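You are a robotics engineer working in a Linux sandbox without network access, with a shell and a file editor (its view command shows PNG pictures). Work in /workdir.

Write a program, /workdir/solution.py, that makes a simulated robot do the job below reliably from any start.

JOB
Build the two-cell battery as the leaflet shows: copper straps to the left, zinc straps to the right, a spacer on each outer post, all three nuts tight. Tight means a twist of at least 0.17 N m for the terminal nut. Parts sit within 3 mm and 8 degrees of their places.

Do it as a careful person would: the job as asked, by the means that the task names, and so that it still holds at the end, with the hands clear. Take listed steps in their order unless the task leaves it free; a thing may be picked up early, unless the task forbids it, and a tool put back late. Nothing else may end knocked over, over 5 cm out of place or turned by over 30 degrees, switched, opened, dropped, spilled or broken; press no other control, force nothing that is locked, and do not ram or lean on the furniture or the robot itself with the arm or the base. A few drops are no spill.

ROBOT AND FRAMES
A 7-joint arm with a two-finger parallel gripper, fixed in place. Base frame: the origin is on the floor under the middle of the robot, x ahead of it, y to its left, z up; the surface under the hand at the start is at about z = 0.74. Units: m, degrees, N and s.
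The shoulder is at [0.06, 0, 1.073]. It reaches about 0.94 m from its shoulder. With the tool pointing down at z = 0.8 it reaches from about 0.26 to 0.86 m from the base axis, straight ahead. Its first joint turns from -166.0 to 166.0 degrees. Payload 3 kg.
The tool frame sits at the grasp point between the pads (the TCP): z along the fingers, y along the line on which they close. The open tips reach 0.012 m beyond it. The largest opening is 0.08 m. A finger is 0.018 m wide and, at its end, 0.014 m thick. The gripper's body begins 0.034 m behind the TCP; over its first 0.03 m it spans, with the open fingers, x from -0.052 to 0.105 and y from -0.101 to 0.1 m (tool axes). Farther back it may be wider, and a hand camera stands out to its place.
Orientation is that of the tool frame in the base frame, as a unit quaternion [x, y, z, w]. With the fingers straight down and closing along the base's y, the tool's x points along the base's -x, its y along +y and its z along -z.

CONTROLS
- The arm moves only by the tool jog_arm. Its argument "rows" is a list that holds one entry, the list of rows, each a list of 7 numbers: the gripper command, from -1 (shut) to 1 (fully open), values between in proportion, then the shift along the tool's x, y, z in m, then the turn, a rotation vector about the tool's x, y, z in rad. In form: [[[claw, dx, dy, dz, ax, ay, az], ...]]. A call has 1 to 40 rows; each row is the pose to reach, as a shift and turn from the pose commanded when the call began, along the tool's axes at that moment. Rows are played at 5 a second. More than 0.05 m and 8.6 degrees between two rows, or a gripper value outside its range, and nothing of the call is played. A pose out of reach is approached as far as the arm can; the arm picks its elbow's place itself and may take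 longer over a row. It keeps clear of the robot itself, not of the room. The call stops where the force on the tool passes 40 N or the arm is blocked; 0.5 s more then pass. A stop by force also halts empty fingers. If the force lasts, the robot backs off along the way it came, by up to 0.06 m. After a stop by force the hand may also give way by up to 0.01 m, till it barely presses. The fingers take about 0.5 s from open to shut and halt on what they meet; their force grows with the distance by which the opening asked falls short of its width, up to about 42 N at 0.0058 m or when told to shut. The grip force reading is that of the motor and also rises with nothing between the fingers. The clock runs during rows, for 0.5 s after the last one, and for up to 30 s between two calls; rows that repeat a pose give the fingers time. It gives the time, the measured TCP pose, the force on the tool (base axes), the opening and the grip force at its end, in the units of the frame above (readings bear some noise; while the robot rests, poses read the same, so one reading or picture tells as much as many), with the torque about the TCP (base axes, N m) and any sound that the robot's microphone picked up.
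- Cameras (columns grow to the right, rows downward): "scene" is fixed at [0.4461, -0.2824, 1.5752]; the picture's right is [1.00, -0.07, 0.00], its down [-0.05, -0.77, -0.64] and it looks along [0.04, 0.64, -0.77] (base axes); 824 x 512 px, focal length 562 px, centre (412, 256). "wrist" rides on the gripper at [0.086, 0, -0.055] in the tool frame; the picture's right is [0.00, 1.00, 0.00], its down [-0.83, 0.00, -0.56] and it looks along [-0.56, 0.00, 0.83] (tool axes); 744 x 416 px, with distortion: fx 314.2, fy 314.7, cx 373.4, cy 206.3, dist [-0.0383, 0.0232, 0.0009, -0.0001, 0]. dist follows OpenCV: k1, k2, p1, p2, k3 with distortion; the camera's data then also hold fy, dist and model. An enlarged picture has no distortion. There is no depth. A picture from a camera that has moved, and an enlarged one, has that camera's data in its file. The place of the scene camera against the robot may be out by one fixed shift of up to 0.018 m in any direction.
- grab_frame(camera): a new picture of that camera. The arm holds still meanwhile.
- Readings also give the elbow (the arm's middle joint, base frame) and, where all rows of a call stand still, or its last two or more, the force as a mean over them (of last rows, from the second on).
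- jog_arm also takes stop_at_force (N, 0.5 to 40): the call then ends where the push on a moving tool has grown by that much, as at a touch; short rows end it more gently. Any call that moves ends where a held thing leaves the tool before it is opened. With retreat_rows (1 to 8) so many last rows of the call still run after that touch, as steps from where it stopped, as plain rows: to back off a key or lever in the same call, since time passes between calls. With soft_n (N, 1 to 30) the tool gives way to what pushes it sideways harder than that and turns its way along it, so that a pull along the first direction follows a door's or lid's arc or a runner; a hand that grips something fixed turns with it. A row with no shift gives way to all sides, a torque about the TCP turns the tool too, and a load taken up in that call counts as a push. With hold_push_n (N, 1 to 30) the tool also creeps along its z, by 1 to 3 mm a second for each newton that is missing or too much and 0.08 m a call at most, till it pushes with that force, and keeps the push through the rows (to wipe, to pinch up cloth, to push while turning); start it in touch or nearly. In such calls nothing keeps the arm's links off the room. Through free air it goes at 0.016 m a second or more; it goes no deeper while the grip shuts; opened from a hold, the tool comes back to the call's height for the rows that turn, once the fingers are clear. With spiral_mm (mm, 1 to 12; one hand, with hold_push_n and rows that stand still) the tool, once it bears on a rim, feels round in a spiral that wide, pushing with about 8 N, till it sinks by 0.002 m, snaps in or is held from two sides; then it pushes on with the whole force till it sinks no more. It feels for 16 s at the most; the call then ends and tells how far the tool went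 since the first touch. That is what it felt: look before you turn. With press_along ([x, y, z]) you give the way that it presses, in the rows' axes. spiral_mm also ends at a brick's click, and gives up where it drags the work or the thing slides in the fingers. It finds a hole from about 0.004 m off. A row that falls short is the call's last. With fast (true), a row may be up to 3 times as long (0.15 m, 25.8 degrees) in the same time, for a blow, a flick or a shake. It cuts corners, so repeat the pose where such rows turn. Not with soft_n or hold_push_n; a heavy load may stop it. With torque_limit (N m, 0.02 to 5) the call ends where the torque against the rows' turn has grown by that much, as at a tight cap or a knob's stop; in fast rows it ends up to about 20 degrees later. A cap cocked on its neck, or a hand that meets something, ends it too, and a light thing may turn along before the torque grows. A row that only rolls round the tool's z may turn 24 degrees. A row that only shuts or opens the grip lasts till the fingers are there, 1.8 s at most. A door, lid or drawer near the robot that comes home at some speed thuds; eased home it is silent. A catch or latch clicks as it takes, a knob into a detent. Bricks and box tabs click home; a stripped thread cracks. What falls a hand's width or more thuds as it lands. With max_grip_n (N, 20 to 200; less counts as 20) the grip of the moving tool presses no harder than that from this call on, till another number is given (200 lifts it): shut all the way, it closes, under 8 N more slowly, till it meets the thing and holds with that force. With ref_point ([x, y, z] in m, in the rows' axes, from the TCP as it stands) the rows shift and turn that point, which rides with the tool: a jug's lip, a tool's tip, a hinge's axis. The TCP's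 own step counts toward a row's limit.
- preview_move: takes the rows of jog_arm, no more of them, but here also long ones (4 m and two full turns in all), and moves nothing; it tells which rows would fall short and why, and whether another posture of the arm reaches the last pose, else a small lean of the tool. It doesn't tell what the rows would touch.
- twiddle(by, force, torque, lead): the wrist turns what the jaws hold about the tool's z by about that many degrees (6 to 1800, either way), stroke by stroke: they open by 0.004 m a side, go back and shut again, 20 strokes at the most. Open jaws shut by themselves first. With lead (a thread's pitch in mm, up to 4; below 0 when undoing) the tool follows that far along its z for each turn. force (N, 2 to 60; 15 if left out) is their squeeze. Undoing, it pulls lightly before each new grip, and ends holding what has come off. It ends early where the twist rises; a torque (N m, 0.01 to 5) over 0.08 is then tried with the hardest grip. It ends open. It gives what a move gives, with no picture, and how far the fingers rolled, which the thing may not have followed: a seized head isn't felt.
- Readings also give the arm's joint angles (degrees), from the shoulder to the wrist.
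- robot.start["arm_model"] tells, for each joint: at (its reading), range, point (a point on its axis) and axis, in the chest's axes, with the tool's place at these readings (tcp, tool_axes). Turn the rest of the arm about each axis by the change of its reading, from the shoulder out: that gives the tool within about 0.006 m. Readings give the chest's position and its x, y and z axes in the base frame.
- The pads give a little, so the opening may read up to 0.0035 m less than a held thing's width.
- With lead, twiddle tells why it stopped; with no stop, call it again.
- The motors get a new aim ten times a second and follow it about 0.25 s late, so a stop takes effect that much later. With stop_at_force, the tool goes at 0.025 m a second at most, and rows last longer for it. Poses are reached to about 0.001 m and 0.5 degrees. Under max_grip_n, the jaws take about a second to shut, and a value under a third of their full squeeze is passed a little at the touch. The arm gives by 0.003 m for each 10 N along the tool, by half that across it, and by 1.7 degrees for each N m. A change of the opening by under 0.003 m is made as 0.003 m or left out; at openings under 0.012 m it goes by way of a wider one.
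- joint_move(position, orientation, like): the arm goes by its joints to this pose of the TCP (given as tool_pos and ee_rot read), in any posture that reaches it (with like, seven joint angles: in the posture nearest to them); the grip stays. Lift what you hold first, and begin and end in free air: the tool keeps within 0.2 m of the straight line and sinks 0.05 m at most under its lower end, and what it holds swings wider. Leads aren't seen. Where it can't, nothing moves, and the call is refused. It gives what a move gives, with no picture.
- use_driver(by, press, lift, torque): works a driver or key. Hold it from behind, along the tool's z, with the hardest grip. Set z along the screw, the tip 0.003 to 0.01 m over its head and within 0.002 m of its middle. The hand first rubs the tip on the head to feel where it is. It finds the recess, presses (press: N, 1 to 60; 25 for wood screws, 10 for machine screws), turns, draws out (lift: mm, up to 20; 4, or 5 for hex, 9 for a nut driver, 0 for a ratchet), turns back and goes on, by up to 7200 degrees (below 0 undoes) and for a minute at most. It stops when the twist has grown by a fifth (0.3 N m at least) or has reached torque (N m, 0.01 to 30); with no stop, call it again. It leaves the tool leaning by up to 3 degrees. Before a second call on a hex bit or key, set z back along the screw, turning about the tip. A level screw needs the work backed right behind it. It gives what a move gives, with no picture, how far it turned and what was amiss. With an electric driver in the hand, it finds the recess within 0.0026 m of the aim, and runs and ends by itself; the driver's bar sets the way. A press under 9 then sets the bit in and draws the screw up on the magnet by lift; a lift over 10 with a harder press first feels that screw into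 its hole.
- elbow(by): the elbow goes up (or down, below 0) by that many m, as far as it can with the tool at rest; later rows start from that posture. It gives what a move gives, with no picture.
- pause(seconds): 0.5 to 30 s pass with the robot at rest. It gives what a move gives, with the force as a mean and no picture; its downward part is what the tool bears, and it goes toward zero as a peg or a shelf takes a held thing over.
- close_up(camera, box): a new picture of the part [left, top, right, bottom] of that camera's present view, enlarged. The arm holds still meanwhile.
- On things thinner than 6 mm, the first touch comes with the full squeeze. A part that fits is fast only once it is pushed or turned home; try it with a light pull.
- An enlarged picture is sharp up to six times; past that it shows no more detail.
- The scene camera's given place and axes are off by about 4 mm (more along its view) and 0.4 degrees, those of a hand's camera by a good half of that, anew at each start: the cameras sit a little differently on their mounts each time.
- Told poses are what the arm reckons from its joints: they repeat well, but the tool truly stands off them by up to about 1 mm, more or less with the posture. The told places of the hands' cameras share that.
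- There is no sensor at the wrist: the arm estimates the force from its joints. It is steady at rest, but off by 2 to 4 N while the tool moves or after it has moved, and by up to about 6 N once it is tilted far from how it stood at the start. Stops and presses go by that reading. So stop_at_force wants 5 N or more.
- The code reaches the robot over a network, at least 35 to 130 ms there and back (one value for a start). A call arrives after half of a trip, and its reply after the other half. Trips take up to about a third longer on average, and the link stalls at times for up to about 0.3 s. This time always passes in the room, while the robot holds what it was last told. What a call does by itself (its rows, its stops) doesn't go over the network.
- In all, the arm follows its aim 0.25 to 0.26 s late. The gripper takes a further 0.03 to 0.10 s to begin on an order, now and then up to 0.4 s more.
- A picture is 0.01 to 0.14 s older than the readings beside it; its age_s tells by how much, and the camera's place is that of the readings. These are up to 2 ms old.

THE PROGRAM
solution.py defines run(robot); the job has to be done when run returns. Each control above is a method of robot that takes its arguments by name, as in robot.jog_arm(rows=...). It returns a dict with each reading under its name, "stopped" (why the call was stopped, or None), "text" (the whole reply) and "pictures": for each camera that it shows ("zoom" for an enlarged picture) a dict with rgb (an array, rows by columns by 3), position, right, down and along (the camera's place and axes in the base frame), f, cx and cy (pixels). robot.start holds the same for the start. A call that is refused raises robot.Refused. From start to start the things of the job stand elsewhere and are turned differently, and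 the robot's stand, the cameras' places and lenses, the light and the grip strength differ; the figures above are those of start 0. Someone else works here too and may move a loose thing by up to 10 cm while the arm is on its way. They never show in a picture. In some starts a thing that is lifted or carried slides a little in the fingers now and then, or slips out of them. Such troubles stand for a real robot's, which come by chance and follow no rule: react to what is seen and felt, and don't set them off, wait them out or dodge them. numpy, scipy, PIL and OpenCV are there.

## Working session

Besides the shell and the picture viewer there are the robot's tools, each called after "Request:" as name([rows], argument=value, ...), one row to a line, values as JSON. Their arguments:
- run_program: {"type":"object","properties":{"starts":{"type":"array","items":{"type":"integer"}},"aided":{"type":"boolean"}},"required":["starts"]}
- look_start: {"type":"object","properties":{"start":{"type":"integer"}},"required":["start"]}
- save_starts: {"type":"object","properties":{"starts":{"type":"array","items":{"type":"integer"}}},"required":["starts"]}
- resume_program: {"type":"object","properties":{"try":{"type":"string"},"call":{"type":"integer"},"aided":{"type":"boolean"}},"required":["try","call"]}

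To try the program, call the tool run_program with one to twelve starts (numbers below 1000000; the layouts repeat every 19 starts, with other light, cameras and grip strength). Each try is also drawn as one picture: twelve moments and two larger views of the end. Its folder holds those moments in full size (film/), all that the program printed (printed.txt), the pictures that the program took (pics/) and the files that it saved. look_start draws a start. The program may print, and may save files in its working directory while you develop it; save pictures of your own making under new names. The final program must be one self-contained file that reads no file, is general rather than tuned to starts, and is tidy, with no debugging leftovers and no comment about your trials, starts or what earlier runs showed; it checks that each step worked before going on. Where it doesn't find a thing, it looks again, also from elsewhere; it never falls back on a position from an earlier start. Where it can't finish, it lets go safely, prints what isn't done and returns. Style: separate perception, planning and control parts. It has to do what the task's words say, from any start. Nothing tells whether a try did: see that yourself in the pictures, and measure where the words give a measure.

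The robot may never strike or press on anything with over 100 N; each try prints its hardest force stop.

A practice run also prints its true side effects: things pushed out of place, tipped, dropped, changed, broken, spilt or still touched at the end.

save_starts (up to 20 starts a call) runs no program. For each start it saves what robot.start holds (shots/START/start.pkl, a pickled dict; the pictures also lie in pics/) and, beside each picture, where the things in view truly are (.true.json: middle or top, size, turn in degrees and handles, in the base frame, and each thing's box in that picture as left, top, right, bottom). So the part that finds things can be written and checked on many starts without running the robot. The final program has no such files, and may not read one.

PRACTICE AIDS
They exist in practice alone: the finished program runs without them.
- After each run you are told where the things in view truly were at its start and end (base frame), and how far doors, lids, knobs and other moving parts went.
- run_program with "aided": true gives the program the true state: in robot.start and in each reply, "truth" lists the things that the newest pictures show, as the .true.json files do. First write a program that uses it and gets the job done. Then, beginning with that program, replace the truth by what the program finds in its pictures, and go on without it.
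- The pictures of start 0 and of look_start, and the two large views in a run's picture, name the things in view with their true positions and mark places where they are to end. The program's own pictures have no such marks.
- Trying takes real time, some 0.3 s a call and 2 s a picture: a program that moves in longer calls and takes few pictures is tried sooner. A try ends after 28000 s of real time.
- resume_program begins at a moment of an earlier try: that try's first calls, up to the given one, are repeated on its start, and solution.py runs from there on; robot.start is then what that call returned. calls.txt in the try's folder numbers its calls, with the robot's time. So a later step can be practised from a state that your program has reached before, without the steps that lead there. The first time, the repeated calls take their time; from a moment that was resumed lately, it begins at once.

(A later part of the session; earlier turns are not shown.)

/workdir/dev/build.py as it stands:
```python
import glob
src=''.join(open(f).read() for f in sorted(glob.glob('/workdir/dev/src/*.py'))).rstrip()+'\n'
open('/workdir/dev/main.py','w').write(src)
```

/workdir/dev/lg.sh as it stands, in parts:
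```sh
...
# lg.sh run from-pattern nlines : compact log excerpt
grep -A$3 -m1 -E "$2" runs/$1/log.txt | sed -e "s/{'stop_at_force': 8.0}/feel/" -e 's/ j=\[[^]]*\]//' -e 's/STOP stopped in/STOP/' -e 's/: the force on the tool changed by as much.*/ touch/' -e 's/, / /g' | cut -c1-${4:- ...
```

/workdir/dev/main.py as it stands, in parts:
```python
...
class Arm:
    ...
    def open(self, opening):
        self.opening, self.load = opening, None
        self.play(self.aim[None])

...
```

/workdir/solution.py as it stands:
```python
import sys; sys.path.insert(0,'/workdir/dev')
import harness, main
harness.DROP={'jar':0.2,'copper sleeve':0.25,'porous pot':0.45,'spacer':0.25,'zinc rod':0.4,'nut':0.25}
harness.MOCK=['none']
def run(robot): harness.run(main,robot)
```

```bash
cd /workdir; grep -n -A70 -m1 "^== left copper" runs/030_start153/log.txt | grep -v "locate \(nut\|parts\|rod b\|spacer\|zinc\|porous\)" | sed -e "s/{'stop_at_force': 8.0}/feel/" -e 's/ j=\[[^]]*\]//' | cut -c1-210; echo; grep -n -A90 -m1 "^== right copper" runs/030_start162/log.txt | grep -v "locate \(nut\|parts\|rod b\|spacer\|zinc\|porous\)" | sed -e "s/{'stop_at_force': 8.0}/feel/" -e 's/ j=\[[^]]*\]//' | cut -c1-210
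```

```text
112:== left copper sleeve direct cost 1.6 depth 0.0130 off 0.0000 tilt 0/0 roll -79/-66 r 0.41 at [0.35  0.288 0.739]  [real 354 cpu 58 s 448 MB]
113-#73 jog n=24  t=212 p=[0.3597, 0.2959, 0.8922] F=[-0.3, 0.1, -0.2] M=0.18 g=0 w=0.0796  
114-#74 jog n=7  t=214 p=[0.3509, 0.2885, 0.8635] F=[0.0, 0.7, 1.6] M=0.19 g=0 w=0.0796  
115-#75 look v019 f=694
116-  locate copper sleeve q0.89 s0.85 moved [-2.5 1.0 1.4] rot [-0.1  0.  -0.1] lean 0.2 TRUTH d=[-1.6 -0.1 0.5] tilt 0 dyaw -0.3
117-#76 jog n=3  t=215 p=[0.3473, 0.29, 0.8642] F=[-0.8, 0.5, 1.6] M=-0.18 g=0 w=0.0616  
118-#77 jog n=14 feel t=218 p=[0.3476, 0.289, 0.8102] F=[-0.6, -1.0, 1.4] M=-0.02 g=0 w=0.0586  
119-#78 jog n=1 {'max_grip_n': 22.0} t=220 p=[0.3476, 0.2892, 0.8102] F=[0.0, -2.1, 2.6] M=0.09 g=21 w=0.0486  
120-INJECT at 0.104
121-!! left copper sleeve: the part slipped out of the fingers
122-#80 jog n=1  t=226 p=[0.3479, 0.289, 0.9439] F=[-0.5, 0.2, -0.9] M=0.04 g=0 w=0.0100  
123-#81 jog n=10 feel t=228 p=[0.3479, 0.289, 0.9742] F=[-0.8, 1.0, -1.3] M=-0.03 g=0 w=0.0100  
124-#82 jog n=11  t=231 p=[0.334, 0.2856, 0.9791] F=[-0.3, -1.1, -1.0] M=0.01 g=0 w=0.0800  
125-#83 look v020 f=311
126-#84 jog n=16  t=235 p=[0.3519, 0.2752, 0.9797] F=[-0.5, -0.5, -1.6] M=-0.01 g=0 w=0.0800  
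127-#85 look v021 f=311
130-  locate copper sleeve q0.83 s0.22 moved [-0.8 0.8 0.7] rot [ 0.3  0.1 -0. ] lean 0.0 TRUTH d=[-0.6 1.0 -0.2] tilt 0 dyaw 0.3
140-  search copper sleeve anyhow 
141-#86 jog n=12  t=248 p=[0.5742, 0.1805, 1.0275] F=[-2.3, -2.2, -0.2] M=-0.08 g=0 w=0.0800  
142-#87 look v022 f=311
143-#88 jog n=11  t=251 p=[0.3991, 0.3565, 1.0276] F=[1.2, -2.2, -2.2] M=-0.15 g=0 w=0.0800  
144-#89 look v023 f=311
145-#90 jog n=11  t=254 p=[0.2233, 0.5329, 1.0273] F=[0.4, -0.4, 0.6] M=0.06 g=0 w=0.0800  
146-#91 look v024 f=311
147-#92 jog n=9  t=256 p=[0.3623, 0.6707, 1.0215] F=[-1.1, -2.1, -0.2] M=0.03 g=0 w=0.0800  
148-#93 look v025 f=311
149-#94 jog n=11  t=259 p=[0.5374, 0.4944, 1.0217] F=[-1.8, 0.7, -1.3] M=0.03 g=0 w=0.0800  
150-#95 look v026 f=311
151-#96 jog n=11  t=262 p=[0.713, 0.3186, 1.0207] F=[-0.2, -0.1, -0.2] M=0.09 g=0 w=0.0800  
152-#97 look v027 f=311
155-  locate copper sleeve q0.78 s3.52 moved [0.5 -0.5 0.7] rot [ 0.2 -0.   0.2] lean 0.1 TRUTH d=[0.7 -0.3 -0.2] tilt 0 dyaw 0.5
165-  search copper sleeve anyhow q0.77 s3.3 [0.554 0.52  0.74 ] l0 TRUTH d=[0.4 -0.4 -0.1] tilt 0 dyaw 0.1 | q0.77 s3.3 [0.554 0.52  0.74 ] l0 TRUTH d=[0.4 -0.4 -0.1] tilt 0 dyaw 0.1 | q0.51 s2.1 [0.573 0.533 
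166-#98 jog n=14  t=282 p=[0.608, 0.1753, 1.0278] F=[0.2, 1.3, -0.8] M=-0.10 g=0 w=0.0800  
167-#99 look v028 f=311
168-#100 jog n=11  t=285 p=[0.4332, 0.3508, 1.0278] F=[-0.1, -0.4, -0.7] M=0.05 g=0 w=0.0800  
169-#101 look v029 f=311
170-#102 jog n=11  t=288 p=[0.2576, 0.5272, 1.0273] F=[0.0, -1.2, 0.2] M=-0.01 g=0 w=0.0800  
171-#103 look v030 f=311
172-#104 jog n=10  t=291 p=[0.4345, 0.6581, 1.0212] F=[-0.3, -1.1, -1.4] M=-0.15 g=0 w=0.0800  
173-#105 look v031 f=311
174-#106 jog n=10  t=294 p=[0.5964, 0.5133, 1.0267] F=[-1.6, 0.2, -1.5] M=0.01 g=0 w=0.0800  
175-#107 look v032 f=311
176-#108 jog n=11  t=297 p=[0.7785, 0.3421, 1.0274] F=[-1.0, -0.4, 0.2] M=-0.16 g=0 w=0.0800  
177-#109 look v033 f=311
180-  locate copper sleeve q0.79 s2.48 moved [-1.1 0.3 0.7] rot [-0.3  0.2 -0.8] lean 0.4 TRUTH d=[-0.3 0.2 0.5] tilt 0 dyaw -0.4

138:== right copper sleeve direct cost 2.2 depth 0.0130 off 0.0000 tilt 0/0 roll -24/-60 r 0.65 at [0.305 0.606 0.74 ]  [real 413 cpu 62 s 375 MB]
139-#91 jog n=23  t=259 p=[0.3051, 0.6049, 0.8623] F=[-0.5, 0.7, 2.1] M=0.09 g=0 w=0.0799  
140-#92 look v023 f=662
141-  locate copper sleeve q0.82 s0.83 moved [-0.3 -0.2 -0.3] rot [0.2 0.1 1.3] lean 0.1 TRUTH d=[-0.7 -1.0 0.1] tilt 0 dyaw -0.2
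142-#93 jog n=3  t=261 p=[0.3044, 0.6054, 0.8646] F=[-0.5, 0.1, 0.1] M=-0.01 g=0 w=0.0592  
143-#94 jog n=15 feel t=264 p=[0.3053, 0.6058, 0.8094] F=[-0.5, 0.3, 2.2] M=0.18 g=0 w=0.0592  
144-#95 jog n=1 {'max_grip_n': 22.0} t=265 p=[0.306, 0.6055, 0.8096] F=[-0.5, -0.1, 1.6] M=0.02 g=23 w=0.0483  
145-#96 jog n=25  t=268 p=[0.3058, 0.6053, 0.9475] F=[-1.2, 0.5, 0.1] M=-0.07 g=0 w=0.0337 STOP stopped in row 10: the held thing left the tool; the commanded pose is now the measured one {'heard': 'thud', 'sto
146-!! right copper sleeve: the part slipped out of the fingers
147-#97 jog n=1  t=269 p=[0.3057, 0.6051, 0.9475] F=[-1.2, 0.3, 0.7] M=-0.01 g=0 w=0.0435  
148-#98 jog n=10 feel t=272 p=[0.3053, 0.6044, 0.9774] F=[-0.8, 0.1, -1.2] M=-0.10 g=0 w=0.0435  
149-#99 jog n=11  t=274 p=[0.2918, 0.6071, 0.9798] F=[-1.3, -0.1, -0.7] M=0.23 g=0 w=0.0796  
150-#100 look v024 f=311
151-#101 jog n=19  t=279 p=[0.326, 0.5774, 0.9764] F=[-1.6, 0.6, 2.4] M=-0.05 g=0 w=0.0796  
152-#102 jog n=4  t=281 p=[0.3319, 0.5729, 0.9761] F=[-2.5, 0.3, 1.2] M=0.16 g=0 w=0.0796  
153-#103 look v025 f=311
165-  search copper sleeve anyhow q0.68 s1.3 [0.23  0.66  0.766] l90 TRUTH d=[-5.3 2.3 8.5] tilt 90 dyaw 179.1 | q0.55 s1.7 [0.23  0.66  0.765] l90 TRUTH d=[-8.7 4.8 18.6] tilt 90 dyaw 179.4
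166-#104 jog n=13  t=295 p=[0.271, 0.6413, 0.8624] F=[-1.2, 0.1, 3.1] M=0.19 g=0 w=0.0796  
167-#105 look v026 f=831
168-  locate copper sleeve q0.81 s0.54 moved [0.4 0.3 -1.3] rot [-0.   0.5  0. ] lean 89.9 TRUTH d=[-4.9 2.4 6.9] tilt 90 dyaw 179.9
169-== right copper sleeve PUSH [0.231 0.66  0.764] lean 90
170-#106 jog n=17  t=318 p=[0.2905, 0.6591, 0.8609] F=[-1.3, 0.1, 2.6] M=0.15 g=0 w=0.0796  
171-#107 look v027 f=955
172-  locate copper sleeve q0.84 s0.53 moved [0.1 0.3 0.3] rot [-0.   0.2  0. ] lean 90.0 TRUTH d=[-4.8 2.6 7.1] tilt 90 dyaw -179.8
173-== right copper sleeve PUSH [0.231 0.66  0.765] lean 90
174-#108 jog n=17  t=342 p=[0.2717, 0.6421, 0.8612] F=[-1.2, 1.4, 2.5] M=0.23 g=0 w=0.0796  
175-#109 look v028 f=832
176-  locate copper sleeve q0.82 s0.54 moved [-0.2 -0.5 -0.3] rot [ 0.  -0.2  0. ] lean 89.9 TRUTH d=[-5.0 2.2 6.9] tilt 90 dyaw 179.9
177-== right copper sleeve PUSH [0.231 0.66  0.764] lean 90
178-#110 jog n=11  t=365 p=[0.271, 0.6418, 0.8611] F=[-1.1, 0.8, 1.9] M=0.14 g=0 w=0.0796  
179-#111 look v029 f=830
180-  locate copper sleeve q0.81 s0.54 moved [-0.1 0.0 0.1] rot [-0.  0.  0.] lean 89.9 TRUTH d=[-5.1 2.3 7.0] tilt 90 dyaw 180.0
181-== right copper sleeve PUSH [0.231 0.66  0.765] lean 90
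182-#112 jog n=11  t=388 p=[0.2715, 0.6417, 0.861] F=[-1.6, 0.8, 2.2] M=0.30 g=0 w=0.0796  
183-#113 look v030 f=831
184-  locate copper sleeve q0.81 s0.54 moved [0.1 0.1 -0.3] rot [ 0.1  0.  -0. ] lean 90.0 TRUTH d=[-5.0 2.3 6.6] tilt 90 dyaw 180.0
185-== right copper sleeve PUSH [0.231 0.66  0.764] lean 90
186-!! Stopped: there is no copper sleeve that the hand can get at
187-#114 jog n=1  t=410 p=[0.2714, 0.6416, 0.861] F=[-1.7, 0.8, 2.2] M=0.30 g=0 w=0.0796  
188-#115 jog n=10 feel t=412 p=[0.2764, 0.6329, 0.8896] F=[-2.2, 1.0, -0.4] M=-0.16 g=0 w=0.0796  
189-#116 jog n=7  t=414 p=[0.2757, 0.6329, 0.9898] F=[-2.5, 1.8, -0.1] M=0.13 g=0 w=0.0796  
190-!! Not done: right copper sleeve, left porous pot, right porous pot, left spacer, right spacer, left zinc rod, right zinc rod, left nut, middle nut, right nut
191-END real 653 cpu 174 s 375 MB
```

View /workdir/runs/030_start162/film.png

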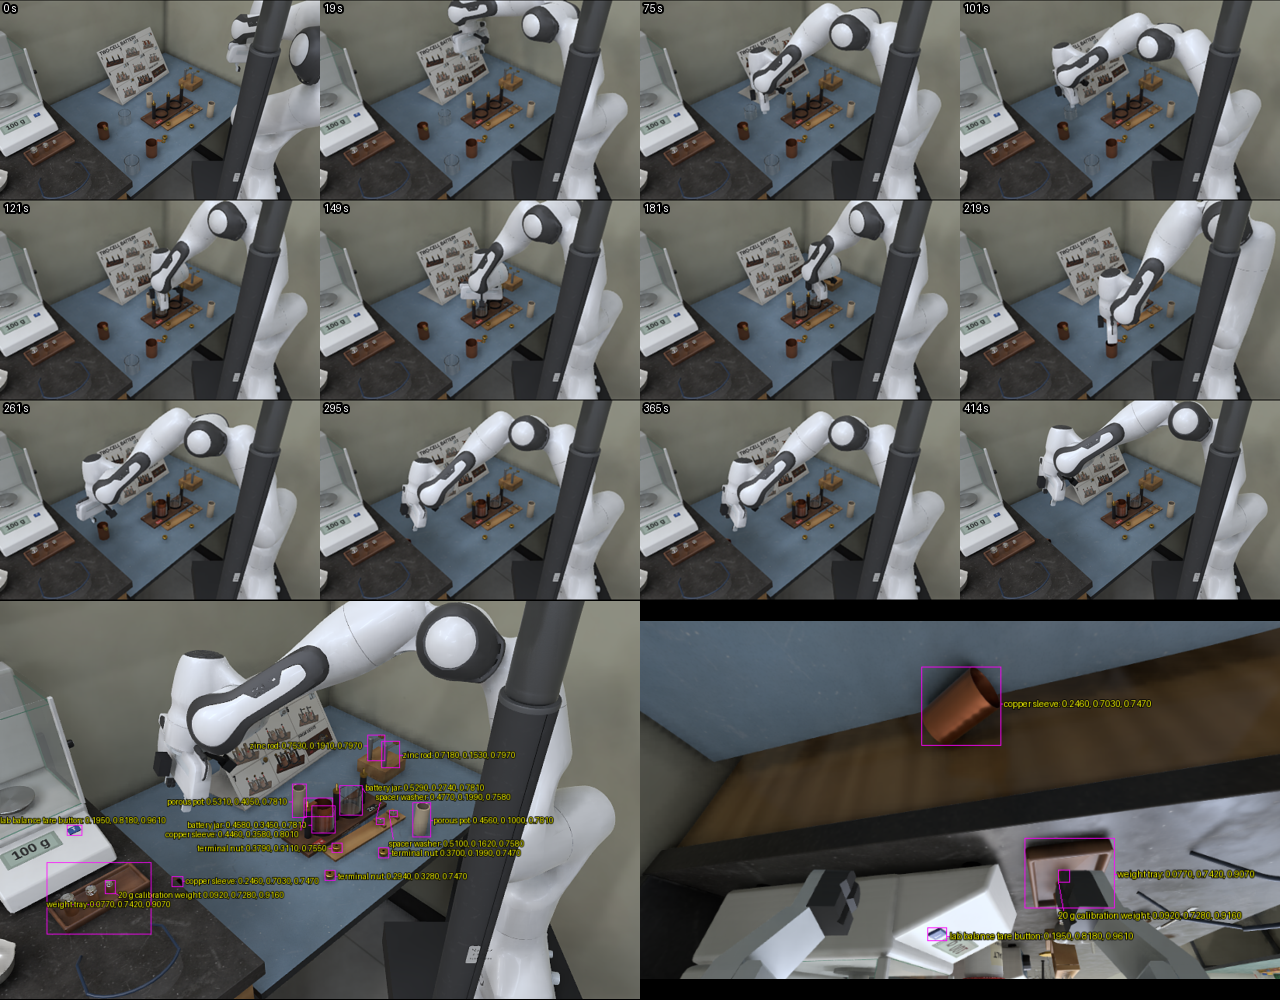

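```bash
cd /workdir && python dev/build.py && cp dev/main.py solution.py && awk 'length>100' solution.py | wc -l && wc -l solution.py && python -c "import ast,sys; ast.parse(open('solution.py').read()); print('ok')" && grep -n "open(\|import \|truth\|pickle" solution.py; md5sum solution.py dev/main.py
```

```text
0
2233 solution.py
ok
8:import copy
9:import itertools
10:from contextlib import contextmanager, suppress
11:from dataclasses import dataclass, field, replace
12:from functools import cache, cached_property
14:import cv2
15:import numpy as np
16:from scipy.optimize import least_squares
17:from scipy.spatial.transform import Rotation, Slerp
1724:    def open(self, opening):
1737:        self.open(openings(NUT)[1])
1750:            self.open(openings(NUT)[1])
2148:        arm.open(openings(part.shape)[1])
2213:        arm.open(min(arm.width + 2 * FINGER_GAP, WIDEST))
13bfc3f330567c71c12834973c1e0e0a  solution.py
13bfc3f330567c71c12834973c1e0e0a  dev/main.py
```

Request:
run_program(starts=[171,172,173,174,175,176,177,178])

```text
start 171: the program ran to its end; ended at 1376 s after 402 calls; force stops 0; side effects: none; picture: runs/031_start171/film.png
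truly, at the start (base frame, m): battery jar middle [0.373, 0.368, 0.769], turned 110.0 degrees; copper sleeve middle [0.436, 0.468, 0.785], turned -138.0 degrees; porous pot middle [0.671, 0.38, 0.781], turned -132.0 degrees; zinc rod middle [0.751, 0.125, 0.797], turned -58.0 degrees; spacer washer middle [0.511, 0.155, 0.758], turned -46.0 degrees; battery jar middle [0.354, 0.496, 0.769], turned -52.0 degrees; copper sleeve middle [0.387, 0.617, 0.785], turned 36.0 degrees; porous pot middle [0.56, 0.009, 0.781], turned 111.0 degrees; zinc rod middle [0.795, 0.153, 0.797], turned -58.0 degrees; spacer washer middle [0.545, 0.119, 0.758], turned -46.0 degrees; terminal nut middle [0.451, 0.307, 0.747], turned 159.0 degrees; terminal nut middle [0.329, 0.309, 0.747], turned 9.0 degrees; terminal nut middle [0.503, 0.24, 0.747], turned 42.0 degrees
truly, at the end (base frame, m): battery jar middle [0.6, 0.274, 0.781], turned 155.0 degrees; copper sleeve middle [0.587, 0.287, 0.801], turned -45.0 degrees; porous pot middle [0.601, 0.274, 0.797], turned -71.0 degrees; zinc rod middle [0.618, 0.256, 0.813], turned -46.0 degrees; spacer washer middle [0.635, 0.239, 0.844], turned -33.0 degrees; battery jar middle [0.529, 0.345, 0.781], turned -67.0 degrees; copper sleeve middle [0.517, 0.357, 0.801], turned -45.0 degrees; porous pot middle [0.529, 0.344, 0.797], turned -159.0 degrees; zinc rod middle [0.547, 0.327, 0.813], turned -46.0 degrees; spacer washer middle [0.494, 0.381, 0.848], turned 8.0 degrees; terminal nut middle [0.635, 0.239, 0.857], turned 64.0 degrees; terminal nut middle [0.493, 0.381, 0.857], turned 9.0 degrees; terminal nut middle [0.564, 0.31, 0.857], turned 100.0 degrees; rod block middle [0.772, 0.14, 0.76], turned -57.0 degrees; parts board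 middle [0.476, 0.191, 0.748], turned -46.0 degrees; leaflet middle [0.721, 0.584, 0.873], turned -59.0 degrees
The battery is built and its three nuts are tight.

start 172: the program ran to its end; ended at 1684 s after 548 calls; force stops 0; side effects: none; picture: runs/031_start172/film.png
truly, at the start (base frame, m): battery jar middle [0.1, 0.586, 0.769], turned 120.0 degrees; copper sleeve middle [0.342, 0.306, 0.785], turned -64.0 degrees; porous pot middle [0.712, 0.453, 0.781], turned -43.0 degrees; zinc rod middle [0.644, 0.3, 0.797], turned -72.0 degrees; spacer washer middle [0.433, 0.32, 0.758], turned -45.0 degrees; battery jar middle [0.244, 0.568, 0.769], turned 87.0 degrees; copper sleeve middle [0.544, 0.534, 0.785], turned -54.0 degrees; porous pot middle [0.52, 0.22, 0.781], turned 17.0 degrees; zinc rod middle [0.693, 0.317, 0.797], turned -72.0 degrees; spacer washer middle [0.469, 0.285, 0.758], turned -45.0 degrees; terminal nut middle [0.355, 0.502, 0.747], turned -53.0 degrees; terminal nut middle [0.38, 0.444, 0.747], turned 144.0 degrees; terminal nut middle [0.415, 0.386, 0.749], turned 28.0 degrees; parts board middle [0.398, 0.356, 0.748], turned -45.0 degrees; rod block middle [0.668, 0.31, 0.76], turned -72.0 degrees
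truly, at the end (base frame, m): battery jar middle [0.458, 0.486, 0.781], turned 88.0 degrees; copper sleeve middle [0.446, 0.499, 0.801], turned -46.0 degrees; porous pot middle [0.53, 0.416, 0.797], turned 17.0 degrees; zinc rod middle [0.476, 0.468, 0.813], turned -45.0 degrees; spacer washer middle [0.564, 0.381, 0.844], turned -61.0 degrees; battery jar middle [0.529, 0.416, 0.781], turned 56.0 degrees; copper sleeve middle [0.516, 0.428, 0.801], turned -46.0 degrees; porous pot middle [0.459, 0.486, 0.797], turned 82.0 degrees; zinc rod middle [0.547, 0.397, 0.813], turned -45.0 degrees; spacer washer middle [0.423, 0.522, 0.848], turned -57.0 degrees; terminal nut middle [0.493, 0.451, 0.857], turned -46.0 degrees; terminal nut middle [0.423, 0.522, 0.857], turned 151.0 degrees; terminal nut middle [0.564, 0.381, 0.857], turned 70.0 degrees; rod block middle [0.668, 0.31, 0.76], turned -72.0 degrees; parts board middle [0.401, 0.357, 0.748], turned -44.0 degrees; leaflet middle [0.775, 0.625, 0.873], turned -43.0 degrees
truly, parts that move: lab balance tare button slides from 0 (shut) to 2 (open) mm: -0 at the start, -0 to -0 on the way, -0 at the end; lab balance side door slides from 0 (shut) to 108 (open) mm: 0 at the start, 0 to 0 on the way, 0 at the end
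left jar: the jar is not where it should be
middle nut: the nut is not where it should be
The battery is built and its three nuts are tight.

start 173: the program ran to its end; ended at 851 s after 305 calls; force stops 0; side effects: none; picture: runs/031_start173/film.png
truly, at the start (base frame, m): battery jar middle [0.191, 0.472, 0.769], turned 12.0 degrees; copper sleeve middle [0.402, 0.591, 0.785], turned -10.0 degrees; porous pot middle [0.525, 0.171, 0.781], turned 120.0 degrees; zinc rod middle [0.699, 0.228, 0.797], turned -46.0 degrees; spacer washer middle [0.474, 0.137, 0.758], turned -45.0 degrees; battery jar middle [0.276, 0.224, 0.769], turned -133.0 degrees; copper sleeve middle [0.264, 0.375, 0.785], turned 36.0 degrees; porous pot middle [0.579, 0.078, 0.781], turned -73.0 degrees; zinc rod middle [0.737, 0.264, 0.797], turned -46.0 degrees; spacer washer middle [0.509, 0.102, 0.758], turned -45.0 degrees; terminal nut middle [0.351, 0.327, 0.747], turned -33.0 degrees; terminal nut middle [0.298, 0.287, 0.747], turned -140.0 degrees; terminal nut middle [0.371, 0.135, 0.747], turned -72.0 degrees; safety spectacles middle [-0.04, 0.609, 0.924], turned -55.0 degrees; 20 g calibration weight middle [0.127, 0.693, 0.916], turned -45.0 degrees; weight tray middle [0.113, 0.707, 0.907], turned -45.0 degrees
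truly, at the end (base frame, m): battery jar middle [0.564, 0.24, 0.781], turned -3.0 degrees; copper sleeve middle [0.551, 0.252, 0.801], turned -45.0 degrees; porous pot middle [0.494, 0.311, 0.797], turned -166.0 degrees; zinc rod middle [0.513, 0.291, 0.813], turned -45.0 degrees; spacer washer middle [0.6, 0.204, 0.844], turned -28.0 degrees; battery jar middle [0.494, 0.31, 0.781], turned -121.0 degrees; copper sleeve middle [0.481, 0.322, 0.801], turned -45.0 degrees; porous pot middle [0.564, 0.239, 0.797], turned 2.0 degrees; zinc rod middle [0.756, 0.26, 0.748], turned -130.0 degrees; spacer washer middle [0.458, 0.346, 0.848], turned 1.0 degrees; terminal nut middle [0.351, 0.327, 0.747], turned -33.0 degrees; terminal nut middle [0.298, 0.287, 0.747], turned -140.0 degrees; terminal nut middle [0.371, 0.135, 0.747], turned -72.0 degrees; parts board middle [0.438, 0.172, 0.748], turned -45.0 degrees; rod block middle [0.717, 0.247, 0.76], turned -46.0 degrees; leaflet middle [0.747, 0.507, 0.873], turned -51.0 degrees
left jar: the jar is not where it should be
left porous pot: the part slipped out of the fingers
left zinc rod: the part slipped out of the fingers
Stopped: there is no zinc rod that the hand can get at
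Not done: right zinc rod, left nut, middle nut, right nut

start 174: the program ran to its end; ended at 1755 s after 646 calls; force stops 0; side effects: none; picture: runs/031_start174/film.png
truly, at the start (base frame, m): battery jar middle [0.228, 0.441, 0.769], turned 70.0 degrees; copper sleeve middle [0.596, 0.441, 0.785], turned 63.0 degrees; porous pot middle [0.562, 0.049, 0.781], turned 75.0 degrees; zinc rod middle [0.576, 0.16, 0.797], turned -64.0 degrees; spacer washer middle [0.433, 0.25, 0.758], turned -45.0 degrees; battery jar middle [0.166, 0.515, 0.769], turned 24.0 degrees; copper sleeve middle [0.371, 0.656, 0.785], turned -17.0 degrees; porous pot middle [0.727, 0.302, 0.781], turned 131.0 degrees; zinc rod middle [0.622, 0.182, 0.797], turned -64.0 degrees; spacer washer middle [0.469, 0.214, 0.758], turned -45.0 degrees; terminal nut middle [0.329, 0.553, 0.747], turned -36.0 degrees; terminal nut middle [0.277, 0.303, 0.747], turned -47.0 degrees; terminal nut middle [0.402, 0.356, 0.747], turned 13.0 degrees; rod block middle [0.598, 0.172, 0.76], turned -64.0 degrees; parts board middle [0.398, 0.285, 0.748], turned -45.0 degrees
truly, at the end (base frame, m): battery jar middle [0.529, 0.346, 0.781], turned 57.0 degrees; copper sleeve middle [0.446, 0.427, 0.801], turned -47.0 degrees; porous pot middle [0.461, 0.411, 0.797], turned 163.0 degrees; zinc rod middle [0.602, 0.178, 0.797], turned -109.0 degrees; spacer washer middle [0.423, 0.451, 0.848], turned -2.0 degrees; battery jar middle [0.459, 0.415, 0.781], turned 69.0 degrees; copper sleeve middle [0.516, 0.358, 0.801], turned -45.0 degrees; porous pot middle [0.528, 0.346, 0.797], turned -169.0 degrees; zinc rod middle [0.487, 0.401, 0.812], turned -20.0 degrees; spacer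 washer middle [0.565, 0.31, 0.844], turned 19.0 degrees; terminal nut middle [0.329, 0.553, 0.747], turned -36.0 degrees; terminal nut middle [0.277, 0.303, 0.747], turned -47.0 degrees; terminal nut middle [0.402, 0.356, 0.747], turned 13.0 degrees; rod block middle [0.598, 0.17, 0.76], turned -64.0 degrees; parts board middle [0.398, 0.285, 0.748], turned -45.0 degrees
truly, parts that move: lab balance side door slides from 0 (shut) to 108 (open) mm: 0 at the start, 0 to 0 on the way, 0 at the end
right jar: the jar is not where it should be
left zinc rod: the zinc rod is not where it should be
left zinc rod: the part does not go down
left zinc rod: the part does not go down
left zinc rod: the part does not go down
left zinc rod: the part does not go down
left zinc rod: the part does not go down
left zinc rod: the part does not go down
left zinc rod: the part does not go down
left zinc rod: the part slipped out of the fingers
left zinc rod: the part does not go down
left zinc rod: the part does not go down
left zinc rod: the part does not go down
left zinc rod: the part does not go down
left zinc rod: the part does not go down
left zinc rod: the part does not go down
left zinc rod: the part does not go down
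Stopped: the left zinc rod did not work out
Not done: left zinc rod, right zinc rod, left nut, middle nut, right nut

start 175: the program ran to its end; ended at 1922 s after 607 calls; force stops 0; side effects: none; picture: runs/031_start175/film.png
truly, at the start (base frame, m): battery jar middle [0.544, 0.6, 0.769], turned -121.0 degrees; copper sleeve middle [0.308, 0.706, 0.785], turned 94.0 degrees; porous pot middle [0.779, 0.419, 0.781], turned -122.0 degrees; zinc rod middle [0.694, 0.298, 0.797], turned -53.0 degrees; spacer washer middle [0.54, 0.29, 0.758], turned -44.0 degrees; battery jar middle [0.26, 0.55, 0.769], turned -156.0 degrees; copper sleeve middle [0.439, 0.689, 0.785], turned 51.0 degrees; porous pot middle [0.578, 0.112, 0.781], turned 173.0 degrees; zinc rod middle [0.736, 0.329, 0.797], turned -53.0 degrees; spacer washer middle [0.575, 0.255, 0.758], turned -44.0 degrees; terminal nut middle [0.36, 0.514, 0.747], turned -112.0 degrees; terminal nut middle [0.407, 0.476, 0.747], turned -3.0 degrees; terminal nut middle [0.482, 0.261, 0.747], turned -69.0 degrees
truly, at the end (base frame, m): battery jar middle [0.6, 0.416, 0.781], turned -106.0 degrees; copper sleeve middle [0.517, 0.498, 0.801], turned -45.0 degrees; porous pot middle [0.599, 0.416, 0.797], turned 163.0 degrees; zinc rod middle [0.618, 0.397, 0.813], turned -46.0 degrees; spacer washer middle [0.635, 0.381, 0.844], turned -14.0 degrees; battery jar middle [0.529, 0.486, 0.781], turned -171.0 degrees; copper sleeve middle [0.587, 0.428, 0.801], turned -45.0 degrees; porous pot middle [0.529, 0.487, 0.797], turned -112.0 degrees; zinc rod middle [0.548, 0.469, 0.813], turned -46.0 degrees; spacer washer middle [0.494, 0.522, 0.848], turned -1.0 degrees;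 terminal nut middle [0.564, 0.451, 0.857], turned -128.0 degrees; terminal nut middle [0.635, 0.381, 0.857], turned -2.0 degrees; terminal nut middle [0.493, 0.522, 0.857], turned -33.0 degrees; rod block middle [0.714, 0.315, 0.76], turned -53.0 degrees; parts board middle [0.504, 0.325, 0.748], turned -44.0 degrees; leaflet middle [0.719, 0.749, 0.873], turned -53.0 degrees
The battery is built and its three nuts are tight.

start 176: the program ran to its end; ended at 1739 s after 538 calls; force stops 0; side effects: none; picture: runs/031_start176/film.png
truly, at the start (base frame, m): battery jar middle [0.383, 0.406, 0.769], turned -56.0 degrees; copper sleeve middle [0.358, 0.541, 0.785], turned 39.0 degrees; porous pot middle [0.609, 0.26, 0.781], turned 28.0 degrees; zinc rod middle [0.829, 0.367, 0.797], turned -70.0 degrees; spacer washer middle [0.539, 0.356, 0.758], turned -45.0 degrees; battery jar middle [0.266, 0.625, 0.769], turned 1.0 degrees; copper sleeve middle [0.507, 0.661, 0.785], turned -65.0 degrees; porous pot middle [0.439, 0.357, 0.781], turned -75.0 degrees; zinc rod middle [0.877, 0.385, 0.797], turned -70.0 degrees; spacer washer middle [0.575, 0.321, 0.758], turned -45.0 degrees; terminal nut middle [0.482, 0.492, 0.747], turned -136.0 degrees; terminal nut middle [0.528, 0.473, 0.75], turned -173.0 degrees; terminal nut middle [0.633, 0.33, 0.747], turned 175.0 degrees; parts board middle [0.504, 0.391, 0.748], turned -45.0 degrees
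truly, at the end (base frame, m): battery jar middle [0.564, 0.521, 0.781], turned -52.0 degrees; copper sleeve middle [0.552, 0.534, 0.801], turned -46.0 degrees; porous pot middle [0.635, 0.45, 0.797], turned 88.0 degrees; zinc rod middle [0.583, 0.503, 0.813], turned -45.0 degrees; spacer washer middle [0.671, 0.416, 0.844], turned -14.0 degrees; battery jar middle [0.635, 0.451, 0.781], turned 21.0 degrees; copper sleeve middle [0.623, 0.464, 0.801], turned -45.0 degrees; porous pot middle [0.563, 0.522, 0.797], turned -30.0 degrees; zinc rod middle [0.654, 0.434, 0.813], turned -46.0 degrees; spacer washer middle [0.529, 0.558, 0.848], turned 15.0 degrees; terminal nut middle [0.67, 0.416, 0.857], turned -73.0 degrees; terminal nut middle [0.529, 0.557, 0.857], turned -142.0 degrees; terminal nut middle [0.599, 0.487, 0.857], turned -109.0 degrees; parts board middle [0.504, 0.391, 0.748], turned -45.0 degrees; rod block middle [0.853, 0.377, 0.76], turned -70.0 degrees; leaflet middle [0.732, 0.742, 0.873], turned -46.0 degrees
left copper sleeve: the part slipped out of the fingers
The battery is built and its three nuts are tight.

start 177: the program ran to its end; ended at 1318 s after 400 calls; force stops 0; side effects: none; picture: runs/031_start177/film.png
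truly, at the start (base frame, m): battery jar middle [0.198, 0.365, 0.769], turned -110.0 degrees; copper sleeve middle [0.231, 0.586, 0.785], turned 165.0 degrees; porous pot middle [0.66, 0.279, 0.781], turned 150.0 degrees; zinc rod middle [0.7, 0.158, 0.797], turned -55.0 degrees; spacer washer middle [0.496, 0.166, 0.758], turned -52.0 degrees; battery jar middle [0.158, 0.473, 0.769], turned 156.0 degrees; copper sleeve middle [0.356, 0.425, 0.785], turned 75.0 degrees; porous pot middle [0.633, 0.022, 0.781], turned -48.0 degrees; zinc rod middle [0.742, 0.188, 0.797], turned -55.0 degrees; spacer washer middle [0.527, 0.127, 0.758], turned -52.0 degrees; terminal nut middle [0.273, 0.32, 0.747], turned 125.0 degrees; terminal nut middle [0.377, 0.132, 0.747], turned 106.0 degrees; terminal nut middle [0.435, 0.234, 0.755], turned -42.0 degrees; parts board middle [0.465, 0.206, 0.748], turned -52.0 degrees
truly, at the end (base frame, m): battery jar middle [0.529, 0.274, 0.781], turned -126.0 degrees; copper sleeve middle [0.518, 0.287, 0.801], turned -45.0 degrees; porous pot middle [0.529, 0.274, 0.797], turned 135.0 degrees; zinc rod middle [0.548, 0.256, 0.813], turned -46.0 degrees; spacer washer middle [0.564, 0.238, 0.844], turned -23.0 degrees; battery jar middle [0.459, 0.345, 0.781], turned 142.0 degrees; copper sleeve middle [0.447, 0.357, 0.801], turned -45.0 degrees; porous pot middle [0.459, 0.346, 0.797], turned 41.0 degrees; zinc rod middle [0.477, 0.327, 0.813], turned -46.0 degrees; spacer washer middle [0.424, 0.38, 0.848], turned -7.0 degrees; terminal nut middle [0.494, 0.31, 0.857], turned 121.0 degrees; terminal nut middle [0.423, 0.38, 0.857], turned 137.0 degrees; terminal nut middle [0.564, 0.239, 0.857], turned 6.0 degrees; parts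 board middle [0.465, 0.206, 0.748], turned -52.0 degrees; rod block middle [0.72, 0.174, 0.76], turned -55.0 degrees; leaflet middle [0.669, 0.526, 0.873], turned -42.0 degrees
The battery is built and its three nuts are tight.

start 178: the program ran to its end; ended at 1654 s after 497 calls; force stops 0; side effects: none; picture: runs/031_start178/film.png
truly, at the start (base frame, m): battery jar middle [0.489, -0.427, 0.769], turned 0.0 degrees; copper sleeve middle [0.312, -0.25, 0.785], turned -96.0 degrees; porous pot middle [0.077, -0.645, 0.781], turned 122.0 degrees; zinc rod middle [0.335, -0.597, 0.797], turned -133.0 degrees; spacer washer middle [0.155, -0.448, 0.758], turned -134.0 degrees; battery jar middle [0.62, -0.293, 0.769], turned 81.0 degrees; copper sleeve middle [0.408, -0.163, 0.785], turned -53.0 degrees; porous pot middle [0.146, -0.369, 0.781], turned 146.0 degrees; zinc rod middle [0.373, -0.633, 0.797], turned -133.0 degrees; spacer washer middle [0.12, -0.484, 0.758], turned -134.0 degrees; terminal nut middle [0.241, -0.346, 0.755], turned -168.0 degrees; terminal nut middle [0.251, -0.449, 0.747], turned -92.0 degrees; terminal nut middle [0.166, -0.527, 0.747], turned 18.0 degrees; 20 g calibration weight middle [0.764, -0.056, 0.916], turned -135.0 degrees; weight tray middle [0.778, -0.042, 0.907], turned -135.0 degrees; parts board middle [0.19, -0.412, 0.748], turned -134.0 degrees
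truly, at the end (base frame, m): battery jar middle [0.31, -0.494, 0.781], turned 60.0 degrees; copper sleeve middle [0.322, -0.481, 0.801], turned -135.0 degrees; porous pot middle [0.38, -0.423, 0.797], turned -148.0 degrees; zinc rod middle [0.292, -0.512, 0.813], turned -136.0 degrees; spacer washer middle [0.416, -0.388, 0.848], turned -135.0 degrees; battery jar middle [0.381, -0.423, 0.781], turned 140.0 degrees; copper sleeve middle [0.393, -0.411, 0.801], turned -135.0 degrees; porous pot middle [0.31, -0.494, 0.797], turned -138.0 degrees; zinc rod middle [0.363, -0.441, 0.813], turned -136.0 degrees; spacer washer middle [0.274, -0.529, 0.844], turned -118.0 degrees; terminal nut middle [0.416, -0.387, 0.857], turned -152.0 degrees; terminal nut middle [0.274, -0.529, 0.857], turned -90.0 degrees; terminal nut middle [0.345, -0.458, 0.857], turned 44.0 degrees; rod block middle [0.354, -0.614, 0.76], turned -133.0 degrees; parts board middle [0.19, -0.412, 0.748], turned -134.0 degrees; leaflet middle [0.565, -0.685, 0.873], turned -128.0 degrees
left copper sleeve: the part slipped out of the fingers
The battery is built and its three nuts are tight.
```

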